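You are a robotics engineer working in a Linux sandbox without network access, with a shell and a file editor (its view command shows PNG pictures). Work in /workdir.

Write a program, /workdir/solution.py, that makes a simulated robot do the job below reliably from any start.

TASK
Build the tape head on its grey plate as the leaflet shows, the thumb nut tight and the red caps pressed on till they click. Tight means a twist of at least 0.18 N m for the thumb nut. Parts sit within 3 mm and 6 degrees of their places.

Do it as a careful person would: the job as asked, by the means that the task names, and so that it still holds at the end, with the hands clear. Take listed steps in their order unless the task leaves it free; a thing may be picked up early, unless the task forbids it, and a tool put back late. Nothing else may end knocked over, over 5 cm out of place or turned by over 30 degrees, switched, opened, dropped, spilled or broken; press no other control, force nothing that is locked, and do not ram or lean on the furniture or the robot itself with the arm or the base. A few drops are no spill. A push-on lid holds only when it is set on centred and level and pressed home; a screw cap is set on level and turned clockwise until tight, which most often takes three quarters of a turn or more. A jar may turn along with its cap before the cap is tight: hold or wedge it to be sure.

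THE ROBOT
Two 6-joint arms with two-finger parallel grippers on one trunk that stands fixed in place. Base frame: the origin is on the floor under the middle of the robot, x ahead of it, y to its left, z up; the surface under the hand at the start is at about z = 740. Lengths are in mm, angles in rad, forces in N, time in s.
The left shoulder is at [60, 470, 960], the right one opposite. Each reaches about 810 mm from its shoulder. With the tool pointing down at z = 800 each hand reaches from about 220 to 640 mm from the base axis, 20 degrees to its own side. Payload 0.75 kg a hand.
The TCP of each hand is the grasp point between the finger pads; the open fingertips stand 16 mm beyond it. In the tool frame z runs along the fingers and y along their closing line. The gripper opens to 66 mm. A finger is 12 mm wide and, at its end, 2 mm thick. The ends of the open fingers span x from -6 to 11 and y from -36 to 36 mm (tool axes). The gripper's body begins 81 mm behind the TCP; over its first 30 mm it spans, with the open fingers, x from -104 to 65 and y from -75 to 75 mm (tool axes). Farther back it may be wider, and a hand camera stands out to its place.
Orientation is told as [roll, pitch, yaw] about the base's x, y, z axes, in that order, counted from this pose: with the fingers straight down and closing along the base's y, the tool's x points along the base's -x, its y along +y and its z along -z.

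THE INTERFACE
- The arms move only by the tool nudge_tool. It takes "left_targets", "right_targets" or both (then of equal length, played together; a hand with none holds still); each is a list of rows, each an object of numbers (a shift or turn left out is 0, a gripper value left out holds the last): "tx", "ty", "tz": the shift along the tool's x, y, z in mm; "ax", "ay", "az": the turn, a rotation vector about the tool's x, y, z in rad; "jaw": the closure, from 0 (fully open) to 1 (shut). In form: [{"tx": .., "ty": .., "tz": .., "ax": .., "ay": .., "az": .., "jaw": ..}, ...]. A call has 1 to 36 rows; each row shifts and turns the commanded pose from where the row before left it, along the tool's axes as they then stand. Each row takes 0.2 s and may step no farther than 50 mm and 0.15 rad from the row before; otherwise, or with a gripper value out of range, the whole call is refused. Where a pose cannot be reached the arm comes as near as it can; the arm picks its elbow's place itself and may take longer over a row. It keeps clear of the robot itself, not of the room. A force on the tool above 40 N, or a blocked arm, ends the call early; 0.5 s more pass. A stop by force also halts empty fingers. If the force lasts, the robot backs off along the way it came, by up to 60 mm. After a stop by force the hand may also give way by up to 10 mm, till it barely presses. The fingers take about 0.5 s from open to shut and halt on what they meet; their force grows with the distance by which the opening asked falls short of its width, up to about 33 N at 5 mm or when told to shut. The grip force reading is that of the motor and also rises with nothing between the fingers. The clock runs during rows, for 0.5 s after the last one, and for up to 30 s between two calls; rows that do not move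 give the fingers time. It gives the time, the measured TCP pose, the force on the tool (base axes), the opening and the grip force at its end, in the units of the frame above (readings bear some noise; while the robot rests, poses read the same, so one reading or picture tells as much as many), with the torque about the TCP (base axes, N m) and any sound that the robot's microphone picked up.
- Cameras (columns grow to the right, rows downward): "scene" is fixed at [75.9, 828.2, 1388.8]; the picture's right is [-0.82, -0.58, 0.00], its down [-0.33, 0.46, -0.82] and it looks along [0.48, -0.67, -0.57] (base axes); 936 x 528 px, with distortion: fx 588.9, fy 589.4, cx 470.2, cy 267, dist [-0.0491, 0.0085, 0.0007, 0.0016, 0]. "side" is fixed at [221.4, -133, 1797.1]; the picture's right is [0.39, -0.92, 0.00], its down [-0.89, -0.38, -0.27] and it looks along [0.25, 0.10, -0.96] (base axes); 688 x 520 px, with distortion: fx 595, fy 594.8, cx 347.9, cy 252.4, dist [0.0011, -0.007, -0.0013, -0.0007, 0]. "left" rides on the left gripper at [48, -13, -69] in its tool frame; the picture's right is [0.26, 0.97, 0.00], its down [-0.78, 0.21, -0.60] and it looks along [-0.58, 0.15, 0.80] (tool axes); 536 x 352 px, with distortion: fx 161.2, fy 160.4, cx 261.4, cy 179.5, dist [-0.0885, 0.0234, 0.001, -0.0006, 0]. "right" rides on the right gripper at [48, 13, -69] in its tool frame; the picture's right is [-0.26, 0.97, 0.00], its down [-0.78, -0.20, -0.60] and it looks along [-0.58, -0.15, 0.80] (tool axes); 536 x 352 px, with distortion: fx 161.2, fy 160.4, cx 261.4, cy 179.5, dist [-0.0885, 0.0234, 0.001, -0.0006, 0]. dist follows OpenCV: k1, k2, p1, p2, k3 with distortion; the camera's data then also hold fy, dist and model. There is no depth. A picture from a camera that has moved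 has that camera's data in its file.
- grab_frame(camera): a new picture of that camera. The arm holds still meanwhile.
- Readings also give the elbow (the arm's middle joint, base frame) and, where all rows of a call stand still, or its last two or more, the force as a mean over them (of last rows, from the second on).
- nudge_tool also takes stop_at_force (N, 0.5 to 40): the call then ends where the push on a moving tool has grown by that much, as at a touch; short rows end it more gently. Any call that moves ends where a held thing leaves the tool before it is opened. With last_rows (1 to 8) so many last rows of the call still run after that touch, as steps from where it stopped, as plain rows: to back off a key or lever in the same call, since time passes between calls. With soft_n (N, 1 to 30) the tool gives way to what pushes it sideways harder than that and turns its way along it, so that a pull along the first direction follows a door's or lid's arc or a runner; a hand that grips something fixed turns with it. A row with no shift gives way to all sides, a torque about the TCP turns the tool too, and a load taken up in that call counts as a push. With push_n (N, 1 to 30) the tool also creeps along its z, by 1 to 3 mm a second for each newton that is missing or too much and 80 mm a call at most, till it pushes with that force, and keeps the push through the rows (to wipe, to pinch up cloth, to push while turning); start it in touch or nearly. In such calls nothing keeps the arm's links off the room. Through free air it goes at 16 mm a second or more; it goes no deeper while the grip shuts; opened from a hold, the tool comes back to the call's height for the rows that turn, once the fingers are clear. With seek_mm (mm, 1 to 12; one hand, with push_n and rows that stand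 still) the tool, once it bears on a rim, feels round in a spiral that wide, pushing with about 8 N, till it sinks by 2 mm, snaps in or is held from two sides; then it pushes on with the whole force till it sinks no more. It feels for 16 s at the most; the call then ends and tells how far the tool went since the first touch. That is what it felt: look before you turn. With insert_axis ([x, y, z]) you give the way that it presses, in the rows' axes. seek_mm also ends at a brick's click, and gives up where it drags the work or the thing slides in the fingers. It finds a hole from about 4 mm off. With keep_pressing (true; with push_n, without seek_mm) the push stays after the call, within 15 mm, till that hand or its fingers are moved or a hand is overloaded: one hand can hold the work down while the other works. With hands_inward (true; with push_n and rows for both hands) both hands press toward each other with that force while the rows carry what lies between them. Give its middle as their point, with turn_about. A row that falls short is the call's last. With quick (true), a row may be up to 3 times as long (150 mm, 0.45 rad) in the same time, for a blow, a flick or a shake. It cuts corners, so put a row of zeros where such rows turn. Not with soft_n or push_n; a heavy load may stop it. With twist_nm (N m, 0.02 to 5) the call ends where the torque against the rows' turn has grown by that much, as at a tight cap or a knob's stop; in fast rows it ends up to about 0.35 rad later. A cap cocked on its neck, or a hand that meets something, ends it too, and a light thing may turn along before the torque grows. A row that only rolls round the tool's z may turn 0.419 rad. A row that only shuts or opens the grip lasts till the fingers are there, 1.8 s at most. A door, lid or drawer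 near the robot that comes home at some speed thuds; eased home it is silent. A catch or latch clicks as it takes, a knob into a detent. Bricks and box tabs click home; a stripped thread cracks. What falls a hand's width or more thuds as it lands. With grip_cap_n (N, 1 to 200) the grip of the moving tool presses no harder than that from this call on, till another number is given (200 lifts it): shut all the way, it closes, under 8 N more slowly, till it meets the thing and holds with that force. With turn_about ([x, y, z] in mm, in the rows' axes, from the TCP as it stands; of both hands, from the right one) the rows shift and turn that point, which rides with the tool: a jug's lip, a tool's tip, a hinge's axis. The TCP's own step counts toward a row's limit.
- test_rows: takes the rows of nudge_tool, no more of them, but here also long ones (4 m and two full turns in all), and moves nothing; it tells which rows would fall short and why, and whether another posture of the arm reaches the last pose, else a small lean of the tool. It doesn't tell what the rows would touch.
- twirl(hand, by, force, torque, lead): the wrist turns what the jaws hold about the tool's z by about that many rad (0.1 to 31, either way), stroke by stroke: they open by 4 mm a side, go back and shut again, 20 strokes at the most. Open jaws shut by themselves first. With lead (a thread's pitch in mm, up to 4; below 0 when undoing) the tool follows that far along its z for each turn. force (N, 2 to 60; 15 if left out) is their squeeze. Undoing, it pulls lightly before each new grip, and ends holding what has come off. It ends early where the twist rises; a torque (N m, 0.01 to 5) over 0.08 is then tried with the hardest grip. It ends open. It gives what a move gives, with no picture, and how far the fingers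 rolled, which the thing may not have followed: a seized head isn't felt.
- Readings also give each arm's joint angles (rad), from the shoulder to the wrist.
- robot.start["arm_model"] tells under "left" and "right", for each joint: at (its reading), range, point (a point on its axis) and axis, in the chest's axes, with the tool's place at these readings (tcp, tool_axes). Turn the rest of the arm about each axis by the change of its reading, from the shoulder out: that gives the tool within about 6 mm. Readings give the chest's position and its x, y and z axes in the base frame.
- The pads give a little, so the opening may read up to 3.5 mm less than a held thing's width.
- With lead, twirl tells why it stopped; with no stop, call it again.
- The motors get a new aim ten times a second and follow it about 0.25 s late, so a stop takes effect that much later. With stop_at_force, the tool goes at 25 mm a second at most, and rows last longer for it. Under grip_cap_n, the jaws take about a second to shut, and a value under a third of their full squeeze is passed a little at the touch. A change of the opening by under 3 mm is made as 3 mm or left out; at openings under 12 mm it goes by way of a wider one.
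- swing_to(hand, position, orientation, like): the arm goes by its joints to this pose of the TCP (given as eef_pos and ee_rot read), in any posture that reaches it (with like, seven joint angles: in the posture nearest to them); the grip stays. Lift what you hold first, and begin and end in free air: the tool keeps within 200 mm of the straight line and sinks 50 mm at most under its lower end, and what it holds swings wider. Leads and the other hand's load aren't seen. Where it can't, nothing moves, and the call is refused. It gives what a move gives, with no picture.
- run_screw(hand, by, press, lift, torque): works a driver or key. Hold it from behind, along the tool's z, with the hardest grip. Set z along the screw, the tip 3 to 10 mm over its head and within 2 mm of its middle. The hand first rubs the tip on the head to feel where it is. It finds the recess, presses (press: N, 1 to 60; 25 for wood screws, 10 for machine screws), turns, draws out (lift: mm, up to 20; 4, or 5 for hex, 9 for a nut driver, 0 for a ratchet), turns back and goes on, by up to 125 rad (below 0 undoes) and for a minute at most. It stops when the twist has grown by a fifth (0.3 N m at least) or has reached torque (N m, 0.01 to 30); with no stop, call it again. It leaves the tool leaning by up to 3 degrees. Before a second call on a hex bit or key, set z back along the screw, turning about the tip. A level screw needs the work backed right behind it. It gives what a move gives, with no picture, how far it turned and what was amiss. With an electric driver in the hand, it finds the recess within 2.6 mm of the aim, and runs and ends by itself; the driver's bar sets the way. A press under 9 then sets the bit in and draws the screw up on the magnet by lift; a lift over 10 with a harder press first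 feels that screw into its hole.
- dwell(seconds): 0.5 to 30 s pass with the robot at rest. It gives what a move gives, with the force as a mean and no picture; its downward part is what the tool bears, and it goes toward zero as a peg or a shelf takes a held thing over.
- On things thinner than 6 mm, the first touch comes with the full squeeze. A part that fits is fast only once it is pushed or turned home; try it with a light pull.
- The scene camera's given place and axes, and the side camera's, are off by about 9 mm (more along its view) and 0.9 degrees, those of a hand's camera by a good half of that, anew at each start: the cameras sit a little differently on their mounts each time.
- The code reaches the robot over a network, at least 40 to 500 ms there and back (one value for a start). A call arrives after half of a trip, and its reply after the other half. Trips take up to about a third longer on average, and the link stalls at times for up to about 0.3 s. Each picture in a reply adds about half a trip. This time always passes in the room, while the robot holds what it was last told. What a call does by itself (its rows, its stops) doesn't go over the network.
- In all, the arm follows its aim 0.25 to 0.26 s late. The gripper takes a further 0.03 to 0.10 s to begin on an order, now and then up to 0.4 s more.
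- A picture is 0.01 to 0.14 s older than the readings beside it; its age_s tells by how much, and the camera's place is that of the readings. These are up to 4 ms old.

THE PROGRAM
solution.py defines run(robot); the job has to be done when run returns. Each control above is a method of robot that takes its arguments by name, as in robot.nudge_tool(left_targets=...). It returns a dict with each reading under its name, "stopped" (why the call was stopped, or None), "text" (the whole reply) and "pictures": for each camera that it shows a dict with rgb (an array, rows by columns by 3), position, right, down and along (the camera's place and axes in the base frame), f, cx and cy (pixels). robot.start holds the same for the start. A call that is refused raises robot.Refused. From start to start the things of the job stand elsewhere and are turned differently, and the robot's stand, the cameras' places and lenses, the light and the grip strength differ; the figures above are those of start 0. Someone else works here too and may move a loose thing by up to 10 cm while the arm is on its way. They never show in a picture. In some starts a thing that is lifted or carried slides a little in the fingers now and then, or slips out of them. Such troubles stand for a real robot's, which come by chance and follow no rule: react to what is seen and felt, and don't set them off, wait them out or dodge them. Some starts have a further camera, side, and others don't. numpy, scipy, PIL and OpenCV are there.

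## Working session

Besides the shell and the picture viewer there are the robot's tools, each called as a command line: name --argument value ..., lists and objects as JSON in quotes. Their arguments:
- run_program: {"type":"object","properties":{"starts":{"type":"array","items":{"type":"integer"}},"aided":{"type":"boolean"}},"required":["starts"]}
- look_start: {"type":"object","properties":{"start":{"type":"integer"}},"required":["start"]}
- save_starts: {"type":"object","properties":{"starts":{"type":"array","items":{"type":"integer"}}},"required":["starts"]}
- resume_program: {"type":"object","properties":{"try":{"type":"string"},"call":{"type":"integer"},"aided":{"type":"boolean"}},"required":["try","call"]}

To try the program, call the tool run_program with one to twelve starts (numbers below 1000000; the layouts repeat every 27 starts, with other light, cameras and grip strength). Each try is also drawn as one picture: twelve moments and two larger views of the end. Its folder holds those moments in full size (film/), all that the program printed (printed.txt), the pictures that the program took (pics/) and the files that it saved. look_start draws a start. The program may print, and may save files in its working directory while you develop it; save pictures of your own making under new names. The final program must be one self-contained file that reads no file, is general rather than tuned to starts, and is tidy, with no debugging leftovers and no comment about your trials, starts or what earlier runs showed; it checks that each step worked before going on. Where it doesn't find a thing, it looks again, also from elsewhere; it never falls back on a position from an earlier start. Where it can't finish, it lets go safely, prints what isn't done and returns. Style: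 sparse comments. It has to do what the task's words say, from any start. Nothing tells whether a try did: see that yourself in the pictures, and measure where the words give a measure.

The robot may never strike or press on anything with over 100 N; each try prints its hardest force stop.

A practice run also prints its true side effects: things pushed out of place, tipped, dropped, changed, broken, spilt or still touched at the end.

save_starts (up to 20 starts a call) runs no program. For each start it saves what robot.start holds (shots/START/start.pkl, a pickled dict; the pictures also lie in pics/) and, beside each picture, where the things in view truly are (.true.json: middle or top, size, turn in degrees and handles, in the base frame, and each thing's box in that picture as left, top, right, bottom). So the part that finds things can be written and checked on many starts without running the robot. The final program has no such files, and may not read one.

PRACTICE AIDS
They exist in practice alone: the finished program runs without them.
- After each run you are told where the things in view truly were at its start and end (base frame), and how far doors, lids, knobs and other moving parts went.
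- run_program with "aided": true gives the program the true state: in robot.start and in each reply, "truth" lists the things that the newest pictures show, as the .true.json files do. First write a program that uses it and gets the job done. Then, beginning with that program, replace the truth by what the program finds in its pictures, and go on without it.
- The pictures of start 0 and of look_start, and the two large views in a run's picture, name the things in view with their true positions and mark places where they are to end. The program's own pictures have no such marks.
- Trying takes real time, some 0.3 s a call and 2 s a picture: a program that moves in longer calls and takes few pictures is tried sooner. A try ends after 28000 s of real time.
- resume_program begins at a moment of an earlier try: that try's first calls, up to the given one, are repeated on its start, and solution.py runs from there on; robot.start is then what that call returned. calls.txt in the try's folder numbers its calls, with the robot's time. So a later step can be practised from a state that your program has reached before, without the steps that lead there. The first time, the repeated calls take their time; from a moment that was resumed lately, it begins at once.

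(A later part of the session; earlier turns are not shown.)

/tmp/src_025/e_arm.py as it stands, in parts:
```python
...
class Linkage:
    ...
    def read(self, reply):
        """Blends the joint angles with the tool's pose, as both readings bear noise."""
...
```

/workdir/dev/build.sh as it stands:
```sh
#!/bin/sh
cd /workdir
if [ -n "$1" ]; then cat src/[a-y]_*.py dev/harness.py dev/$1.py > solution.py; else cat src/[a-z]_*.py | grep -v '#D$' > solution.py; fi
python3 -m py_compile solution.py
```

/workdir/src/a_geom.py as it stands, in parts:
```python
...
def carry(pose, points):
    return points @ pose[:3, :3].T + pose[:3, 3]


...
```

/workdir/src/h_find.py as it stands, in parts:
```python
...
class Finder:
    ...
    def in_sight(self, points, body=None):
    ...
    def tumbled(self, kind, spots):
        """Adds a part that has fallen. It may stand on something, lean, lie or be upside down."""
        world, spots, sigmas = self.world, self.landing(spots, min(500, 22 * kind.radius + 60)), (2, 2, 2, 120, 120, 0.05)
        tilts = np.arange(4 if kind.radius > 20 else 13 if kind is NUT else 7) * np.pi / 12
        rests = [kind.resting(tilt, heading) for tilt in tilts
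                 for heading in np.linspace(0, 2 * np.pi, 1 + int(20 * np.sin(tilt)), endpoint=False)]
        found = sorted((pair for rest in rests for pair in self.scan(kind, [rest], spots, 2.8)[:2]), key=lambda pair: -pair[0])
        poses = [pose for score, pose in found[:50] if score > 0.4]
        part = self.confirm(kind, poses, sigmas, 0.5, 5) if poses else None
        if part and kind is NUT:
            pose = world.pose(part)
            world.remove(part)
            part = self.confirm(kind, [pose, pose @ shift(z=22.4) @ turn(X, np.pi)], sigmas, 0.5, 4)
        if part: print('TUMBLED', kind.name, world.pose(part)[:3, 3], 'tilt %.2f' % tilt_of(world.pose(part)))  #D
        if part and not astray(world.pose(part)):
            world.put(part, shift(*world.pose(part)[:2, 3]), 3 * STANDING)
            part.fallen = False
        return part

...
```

View /tmp/m.png

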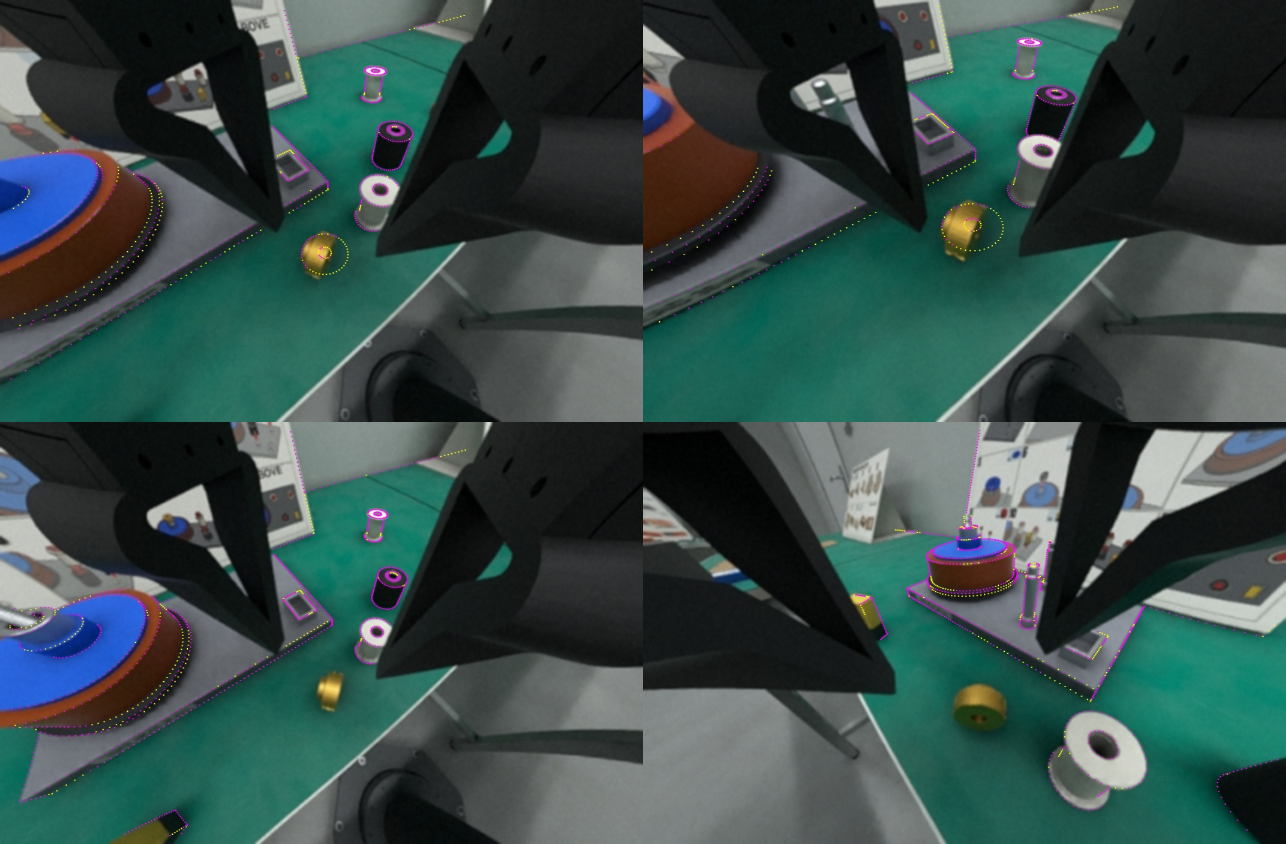

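```bash
cd /workdir && python3 - <<'E'
def sub(path, old, new, n=1):
    s=open(path).read()
    assert s.count(old)==n, (path, old, s.count(old))
    open(path,'w').write(s.replace(old,new))
sub('src/h_find.py',"for score, pose in found[:50] if score > 0.4]","for score, pose in found[:50] if score > 0.4 and self.in_sight(carry(pose, kind.skin)).mean() > 0.5]")
E
python3 dev/drop.py 026_start128 257 5 "[('drop',(-71,10,25),0),('drop',(0,-15,35),0),('drop',(-28,60,95),0)]"
```

```text
(no output)
```

resume_program --try "026_start128" --call 257 --aided true

```text
start 128: the program ran to its end; ended at 964 s after 278 calls; force stops 0; side effects: none; picture: runs/028_start128/film.png
truly, at the start (base frame, mm): brake ring middle [418.0, 511.0, 745.0], turned -103.0 degrees; reel hub middle [431.0, 363.0, 757.0], turned 12.0 degrees; amber tape roll middle [645.0, 454.0, 755.0], turned 78.0 degrees; clamp disc middle [609.0, -201.0, 748.0], turned 108.0 degrees; spacer sleeve middle [357.0, -263.0, 746.0], turned -130.0 degrees; guide roller middle [371.0, -9.0, 759.0], turned 175.0 degrees; pinch roller middle [412.0, -72.0, 759.0], turned -39.0 degrees; guide roller middle [519.0, -154.0, 759.0], turned 172.0 degrees; felt wiper middle [344.0, 197.0, 763.0], turned 23.0 degrees; thumb nut middle [449.0, -148.0, 748.0], turned 16.0 degrees; retaining cap middle [435.0, -195.0, 747.0], turned 85.0 degrees; retaining cap middle [397.0, -182.0, 747.0], turned 138.0 degrees; retaining cap middle [404.0, -316.0, 747.0], turned -177.0 degrees; tape head plate middle [485.0, 128.0, 789.0], turned -90.0 degrees; leaflet middle [658.0, 128.0, 883.0], turned -91.0 degrees; red plug middle [269.0, -384.0, 746.0], turned -90.0 degrees
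truly, at the end (base frame, mm): reel hub middle [485.0, 188.0, 781.0], turned 3.0 degrees; amber tape roll middle [485.0, 189.0, 783.0], turned 23.0 degrees; clamp disc middle [485.0, 188.0, 806.0], turned -175.0 degrees; spacer sleeve middle [485.0, 188.0, 820.0], turned -98.0 degrees; guide roller middle [371.0, -9.0, 759.0], turned 175.0 degrees; pinch roller middle [412.0, -72.0, 759.0], turned -39.0 degrees; guide roller middle [519.0, -154.0, 759.0], turned 172.0 degrees; felt wiper middle [344.0, 197.0, 763.0], turned 23.0 degrees; thumb nut middle [485.0, 188.0, 834.0], turned 132.0 degrees; retaining cap middle [435.0, -195.0, 747.0], turned 85.0 degrees; retaining cap middle [397.0, -182.0, 747.0], turned 138.0 degrees; retaining cap middle [404.0, -316.0, 747.0], turned -177.0 degrees; red plug middle [269.0, -416.0, 746.0], turned -90.0 degrees; red plug middle [269.0, -384.0, 746.0], turned -90.0 degrees; purple plug middle [269.0, -449.0, 746.0], turned -90.0 degrees; purple plug middle [269.0, -481.0, 746.0], turned -90.0 degrees
257 pick right lean 0.15 tilt 0 mid [ 446. -148.  748.] [([449.0, -148.0, 748.0], 0)]
278 pick left lean 0.15 tilt 0 mid [356.  50. 749.] [([357.0, 49.0, 748.0], 0)]
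== drop (-71, 10, 25) 0
297 after [([406.0, 138.0, 754.0], 53)]
300 pick left lean -0.60 tilt 50 mid [407. 139. 752.] [([406.0, 138.0, 754.0], 53)]
326 pick left lean 0.00 tilt 0 mid [386. 319. 748.] [([383.0, 318.0, 748.0], 0)]
== drop (0, -15, 35) 0
343 after [([482.0, 109.0, 762.0], 0)]
346 pick left lean -0.30 tilt 2 mid [483. 107. 759.] [([482.0, 109.0, 762.0], 0)]
373 pick left lean 0.15 tilt 0 mid [364. 110. 748.] [([365.0, 110.0, 748.0], 0)]
== drop (-28, 60, 95) 0
394 after [([456.0, 189.0, 813.0], 18)]
397 pick left lean -0.15 tilt 23 mid [458. 186. 811.] [([456.0, 189.0, 813.0], 18)]
421 pick left lean 0.00 tilt 0 mid [394. 300. 748.] [([393.0, 298.0, 748.0], 0)]
```

```bash
cd /workdir && python3 dev/drop.py 026_start128 257 5 "[('drop',(-110,-10,20),0),('tilt',1.57,False),('tilt',2.8,True)]"
```

```text
(no output)
```

resume_program --try "026_start128" --call 257 --aided true

```text
start 128: the program ran to its end; ended at 927 s after 262 calls; force stops 0; side effects: none; picture: runs/029_start128/film.png
truly, at the start (base frame, mm): brake ring middle [418.0, 511.0, 745.0], turned -103.0 degrees; reel hub middle [431.0, 363.0, 757.0], turned 12.0 degrees; amber tape roll middle [645.0, 454.0, 755.0], turned 78.0 degrees; clamp disc middle [609.0, -201.0, 748.0], turned 108.0 degrees; spacer sleeve middle [357.0, -263.0, 746.0], turned -130.0 degrees; guide roller middle [371.0, -9.0, 759.0], turned 175.0 degrees; pinch roller middle [412.0, -72.0, 759.0], turned -39.0 degrees; guide roller middle [519.0, -154.0, 759.0], turned 172.0 degrees; felt wiper middle [344.0, 197.0, 763.0], turned 23.0 degrees; thumb nut middle [449.0, -148.0, 748.0], turned 16.0 degrees; retaining cap middle [435.0, -195.0, 747.0], turned 85.0 degrees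; retaining cap middle [397.0, -182.0, 747.0], turned 138.0 degrees; retaining cap middle [404.0, -316.0, 747.0], turned -177.0 degrees; tape head plate middle [485.0, 128.0, 789.0], turned -90.0 degrees; leaflet middle [658.0, 128.0, 883.0], turned -91.0 degrees; red plug middle [269.0, -384.0, 746.0], turned -90.0 degrees
truly, at the end (base frame, mm): reel hub middle [484.0, 188.0, 781.0], turned -9.0 degrees; amber tape roll middle [486.0, 188.0, 783.0], turned 11.0 degrees; clamp disc middle [485.0, 189.0, 806.0], turned 174.0 degrees; spacer sleeve middle [485.0, 188.0, 820.0], turned -109.0 degrees; guide roller middle [371.0, -9.0, 759.0], turned 175.0 degrees; pinch roller middle [412.0, -72.0, 759.0], turned -39.0 degrees; guide roller middle [519.0, -154.0, 759.0], turned 172.0 degrees; felt wiper middle [344.0, 197.0, 763.0], turned 23.0 degrees; thumb nut middle [485.0, 188.0, 834.0], turned -18.0 degrees; retaining cap middle [435.0, -195.0, 747.0], turned 85.0 degrees; retaining cap middle [397.0, -182.0, 747.0], turned 138.0 degrees; retaining cap middle [404.0, -316.0, 747.0], turned -177.0 degrees; red plug middle [269.0, -416.0, 746.0], turned -90.0 degrees; red plug middle [269.0, -384.0, 746.0], turned -90.0 degrees; purple plug middle [269.0, -449.0, 746.0], turned -90.0 degrees; purple plug middle [269.0, -481.0, 746.0], turned -90.0 degrees
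257 pick right lean 0.15 tilt 0 mid [ 446. -148.  748.] [([449.0, -148.0, 748.0], 0)]
282 pick left lean 0.15 tilt 0 mid [356.  50. 749.] [([357.0, 49.0, 748.0], 0)]
== drop (-110, -10, 20) 0
300 after [([376.0, 117.0, 748.0], 0)]
== tilt 1.57 10
303 pick left lean -0.75 tilt 0 mid [375. 118. 748.] [([376.0, 117.0, 748.0], 0)]
== tilt 2.8 9
326 pick left lean -1.95 tilt 90 mid [365. 129. 756.] [([365.0, 128.0, 755.0], 90)]
350 pick left lean 2.40 tilt 178 mid [366.  89. 748.] [([369.0, 88.0, 753.0], 159)]
376 pick left lean 1.20 tilt 89 mid [348.  34. 757.] [([350.0, 32.0, 755.0], 90)]
399 pick left lean 0.15 tilt 0 mid [345.  22. 748.] [([346.0, 20.0, 748.0], 0)]
```

```bash
cd /workdir && ls runs | tail -4 && grep -E "TROUBLE|heard" runs/029_start128/debug.txt | cut -c1-120 | head; cp -r src /tmp/src_029; python3 dev/drop.py 026_start128 60 1 "[('drop',(-40,160,30),0),('drop',(-20,70,106),0),('drop',(3,61,103),0)]"
```

```text
026_start128
027_start128
028_start128
029_start128
```

resume_program --try "026_start128" --call 60 --aided true

```text
start 128: the program ran to its end; ended at 302 s after 101 calls; force stops 0; side effects: none; picture: runs/030_start128/film.png
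truly, at the start (base frame, mm): brake ring middle [418.0, 511.0, 745.0], turned -103.0 degrees; reel hub middle [431.0, 363.0, 757.0], turned 12.0 degrees; amber tape roll middle [645.0, 454.0, 755.0], turned 78.0 degrees; clamp disc middle [609.0, -201.0, 748.0], turned 108.0 degrees; spacer sleeve middle [357.0, -263.0, 746.0], turned -130.0 degrees; guide roller middle [371.0, -9.0, 759.0], turned 175.0 degrees; pinch roller middle [412.0, -72.0, 759.0], turned -39.0 degrees; guide roller middle [519.0, -154.0, 759.0], turned 172.0 degrees; felt wiper middle [344.0, 197.0, 763.0], turned 23.0 degrees; thumb nut middle [449.0, -148.0, 748.0], turned 16.0 degrees; retaining cap middle [435.0, -195.0, 747.0], turned 85.0 degrees; retaining cap middle [397.0, -182.0, 747.0], turned 138.0 degrees; retaining cap middle [404.0, -316.0, 747.0], turned -177.0 degrees; tape head plate middle [485.0, 128.0, 789.0], turned -90.0 degrees; leaflet middle [658.0, 128.0, 883.0], turned -91.0 degrees; red plug middle [269.0, -384.0, 746.0], turned -90.0 degrees
truly, at the end (base frame, mm): brake ring middle [485.0, 188.0, 759.0], turned -142.0 degrees; reel hub middle [485.0, 188.0, 781.0], turned -27.0 degrees; amber tape roll middle [645.0, 454.0, 755.0], turned 78.0 degrees; clamp disc middle [609.0, -201.0, 748.0], turned 108.0 degrees; spacer sleeve middle [357.0, -263.0, 746.0], turned -130.0 degrees; guide roller middle [371.0, -9.0, 759.0], turned 175.0 degrees; pinch roller middle [412.0, -72.0, 759.0], turned -39.0 degrees; guide roller middle [519.0, -154.0, 759.0], turned 172.0 degrees; felt wiper middle [344.0, 197.0, 763.0], turned 23.0 degrees; thumb nut middle [449.0, -148.0, 748.0], turned 16.0 degrees; retaining cap middle [435.0, -195.0, 747.0], turned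 85.0 degrees; retaining cap middle [397.0, -182.0, 747.0], turned 138.0 degrees; retaining cap middle [404.0, -316.0, 747.0], turned -177.0 degrees; red plug middle [269.0, -416.0, 746.0], turned -90.0 degrees; red plug middle [269.0, -384.0, 746.0], turned -90.0 degrees; purple plug middle [269.0, -449.0, 746.0], turned -90.0 degrees
60 pick left lean 0.00 tilt 0 mid [435. 363. 757.] [([431.0, 363.0, 757.0], 0)]
65 pick left lean 0.15 tilt 0 mid [501. 367. 757.] [([497.0, 368.0, 757.0], 0)]
== drop (-40, 160, 30) 0
82 after [([444.0, 290.0, 765.0], 9)]
85 pick left lean -0.15 tilt 12 mid [447. 292. 769.] [([444.0, 290.0, 765.0], 9)]
108 pick left lean 0.15 tilt 0 mid [447. 350. 757.] [([444.0, 350.0, 757.0], 0)]
== drop (-20, 70, 106) 0
127 after [([459.0, 202.0, 841.0], 35)]
140 pick left lean 0.15 tilt 0 mid [492. 465. 757.] [([487.0, 465.0, 757.0], 0)]
== drop (3, 61, 103) 0
159 after [([485.0, 188.0, 781.0], 0)]
```

```bash
cd /workdir && awk '/^12[3-9] look|^1[34][0-9] look|TROUBLE|FORGET|TUMBLED|ONPIN|heard|<1[2-4]/' runs/030_start128/debug.txt | cut -c1-170 | head -40; python3 -c "
import cv2,glob,numpy as np
f=[x for x in sorted(glob.glob('runs/030_start128/o01[23]*.jpg'))]; print(f)
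ims=[cv2.resize(cv2.imread(x),None,fx=.45,fy=.45) for x in f[-6:]]
while len(ims)<6: ims.append(0*ims[0])
cv2.imwrite('/tmp/m.png',np.vstack([np.hstack(ims[:3]),np.hstack(ims[3:])]))"
```

```text
FORGET reel hub [434.87 363.07] False
TROUBLE Retry('it is not where it was')
FORGET reel hub [446.93 288.38] True
ONPIN None
TUMBLED reel hub [446.74 287.76   8.66] tilt 0.15
FORGET reel hub [446.74 287.76] False
ONPIN None
TUMBLED reel hub [446.23 288.25  12.48] tilt 0.21
FORGET reel hub [446.96 350.27] False
ONPIN None
TUMBLED reel hub [447.13 350.29   0.02] tilt 0.01
124 look left [ 0.03 -0.41  0.31 -0.18  0.5  -0.79] plate:65/0.97 leaflet:20/0.74 wall:6/1.00 roller:60/0.99 roller:60/0.98 roll:104/0.98 cap:33/0.86 cap:7/1.00 cap:6/0.3
FORGET reel hub [467.04 197.16] True
127 look left [ 0.22 -0.17  0.05 -0.25 -0.14 -0.05] plate:208/0.68 leaflet:40/0.56 roller:69/0.98 roller:49/0.94 ring:33/0.02 roll:101/0.98 cap:16/0.96
ONPIN None
130 look left [ 0.02  0.59 -0.04 -0.13  0.38 -0.92] plate:143/0.68 leaflet:46/0.83 wiper:57/0.92 roller:38/0.97 roller:19/0.87 ring:10/0.90 roll:36/0.75
ONPIN None
TUMBLED reel hub [436.92 408.69  43.35] tilt 0.84
FORGET reel hub [436.93 408.69] False
133 look left [ 0.15 -0.05  0.11 -0.98 -0.41  1.02] plate:51/0.65 leaflet:64/0.98 wall:3/1.00 ring:17/1.00 roll:62/0.49
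ONPIN None
TROUBLE Retry('there is none within reach')
135 look left [-0.13  0.13 -0.25 -0.45 -1.22 -0.07] plate:57/0.91 leaflet:70/0.98 wall:3/1.00 ring:29/0.98 roll:60/0.48
ONPIN None
137 look left [ 0.26  0.12  0.32 -0.59  1.59 -0.21] plate:51/0.88 leaflet:65/0.99 wall:5/0.93 wiper:31/0.68 ring:14/0.95 roll:57/0.99
ONPIN None
TUMBLED reel hub [492.24 465.23  -0.34] tilt 0.01
FORGET reel hub [492.24 465.23] False
140 look left [-0.13 -0.21 -0.25  1.15 -0.71 -1.11] plate:35/0.34 wall:4/0.87 roll:83/1.00
ONPIN None
TUMBLED reel hub [491.62 465.16   0.38] tilt 0.01
143 look left [ 0.01  0.01  0.32  1.22  0.27 -0.69] plate:32/0.41 roll:56/1.00 hub:109/1.00
146 look left [-0.13  0.06 -0.17 -0.09 -0.6  -0.26] roll:48/1.00 hub:107/1.00
FORGET reel hub [490.81 187.79] True
ONPIN [486.28 187.82  23.72]
['runs/030_start128/o0122.jpg', 'runs/030_start128/o0124.jpg', 'runs/030_start128/o0127.jpg', 'runs/030_start128/o0130.jpg', 'runs/030_start128/o0133.jpg', 'runs/030_start128/o0135.jpg', 'runs/030_start128/o0137.jpg']
```

View /tmp/m.png

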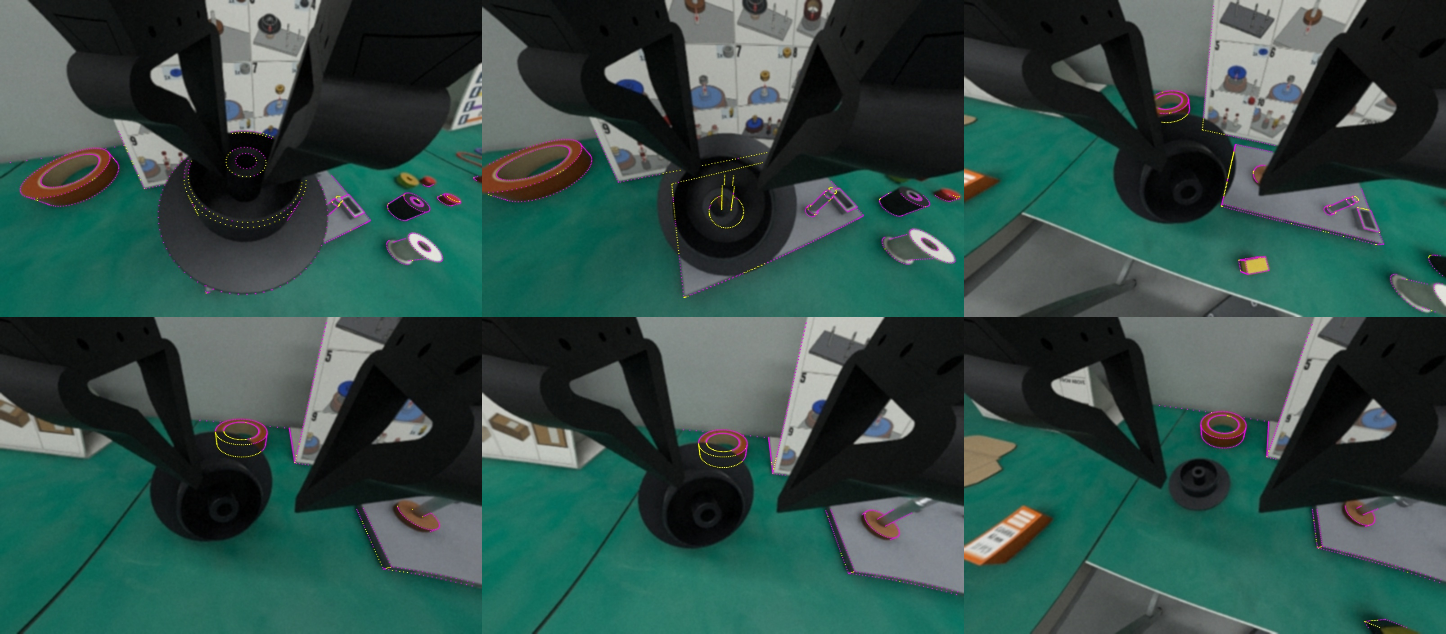

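```bash
cd /workdir && python3 dev/drop.py 026_start128 107 2 "[('drop',(-30,175,62),0),('drop',(-12,72,104),0),('drop',(-6,64,75),0)]"
```

```text
(no output)
```

resume_program --try "026_start128" --call 107 --aided true

```text
start 128: the program ran to its end; ended at 438 s after 152 calls; force stops 0; side effects: none; picture: runs/031_start128/film.png
truly, at the start (base frame, mm): brake ring middle [418.0, 511.0, 745.0], turned -103.0 degrees; reel hub middle [431.0, 363.0, 757.0], turned 12.0 degrees; amber tape roll middle [645.0, 454.0, 755.0], turned 78.0 degrees; clamp disc middle [609.0, -201.0, 748.0], turned 108.0 degrees; spacer sleeve middle [357.0, -263.0, 746.0], turned -130.0 degrees; guide roller middle [371.0, -9.0, 759.0], turned 175.0 degrees; pinch roller middle [412.0, -72.0, 759.0], turned -39.0 degrees; guide roller middle [519.0, -154.0, 759.0], turned 172.0 degrees; felt wiper middle [344.0, 197.0, 763.0], turned 23.0 degrees; thumb nut middle [449.0, -148.0, 748.0], turned 16.0 degrees; retaining cap middle [435.0, -195.0, 747.0], turned 85.0 degrees; retaining cap middle [397.0, -182.0, 747.0], turned 138.0 degrees; retaining cap middle [404.0, -316.0, 747.0], turned -177.0 degrees; tape head plate middle [485.0, 128.0, 789.0], turned -90.0 degrees; leaflet middle [658.0, 128.0, 883.0], turned -91.0 degrees; red plug middle [269.0, -384.0, 746.0], turned -90.0 degrees
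truly, at the end (base frame, mm): brake ring middle [485.0, 188.0, 759.0], turned -142.0 degrees; reel hub middle [485.0, 188.0, 781.0], turned -8.0 degrees; amber tape roll middle [485.0, 188.0, 783.0], turned 15.0 degrees; clamp disc middle [609.0, -201.0, 748.0], turned 108.0 degrees; spacer sleeve middle [357.0, -263.0, 746.0], turned -130.0 degrees; guide roller middle [371.0, -9.0, 759.0], turned 175.0 degrees; pinch roller middle [412.0, -72.0, 759.0], turned -39.0 degrees; guide roller middle [519.0, -154.0, 759.0], turned 172.0 degrees; felt wiper middle [344.0, 197.0, 763.0], turned 23.0 degrees; thumb nut middle [449.0, -148.0, 748.0], turned 16.0 degrees; retaining cap middle [435.0, -195.0, 747.0], turned 85.0 degrees; retaining cap middle [397.0, -182.0, 747.0], turned 138.0 degrees; retaining cap middle [404.0, -316.0, 747.0], turned -177.0 degrees; red plug middle [269.0, -416.0, 746.0], turned -90.0 degrees; red plug middle [269.0, -384.0, 746.0], turned -90.0 degrees; purple plug middle [269.0, -449.0, 746.0], turned -90.0 degrees
107 pick left lean 0.30 tilt 0 mid [650. 451. 755.] [([645.0, 454.0, 755.0], 0)]
== drop (-30, 175, 62) 0
124 after [([454.0, 327.0, 755.0], 0)]
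127 pick left lean 0.15 tilt 0 mid [459. 328. 755.] [([454.0, 327.0, 755.0], 0)]
== drop (-12, 72, 104) 0
146 pick left lean -0.15 tilt 16 mid [460. 300. 768.] [([454.0, 299.0, 768.0], 14)]
172 pick left lean 0.00 tilt 0 mid [459. 349. 755.] [([454.0, 349.0, 755.0], 0)]
== drop (-6, 64, 75) 0
193 after [([473.0, 194.0, 801.0], 21)]
196 pick left lean -0.15 tilt 21 mid [476. 194. 800.] [([473.0, 194.0, 801.0], 21)]
223 pick left lean 0.15 tilt 0 mid [477. 350. 755.] [([472.0, 349.0, 755.0], 0)]
```

```bash
cd /workdir && sh dev/build.sh expF && cat > dev/sum.sh <<'E'
#!/bin/sh
# sum.sh RUNPREFIX: troubles per start
cd /workdir; for d in runs/$1_start*; do echo "$d snaps $(grep -c 'heard: snap' $d/debug.txt) blocked $(grep -c BLOCKED $d/debug.txt) early $(grep -c EARLY $d/debug.txt) restarts $(grep -c restart $d/debug.txt) | $(grep -E 'TROUBLE|TUMBLED|heard: [^s]' $d/debug.txt | cut -c1-70 | tr '\n' ';' | cut -c1-400)"; done
E
```

```text
(no output)
```

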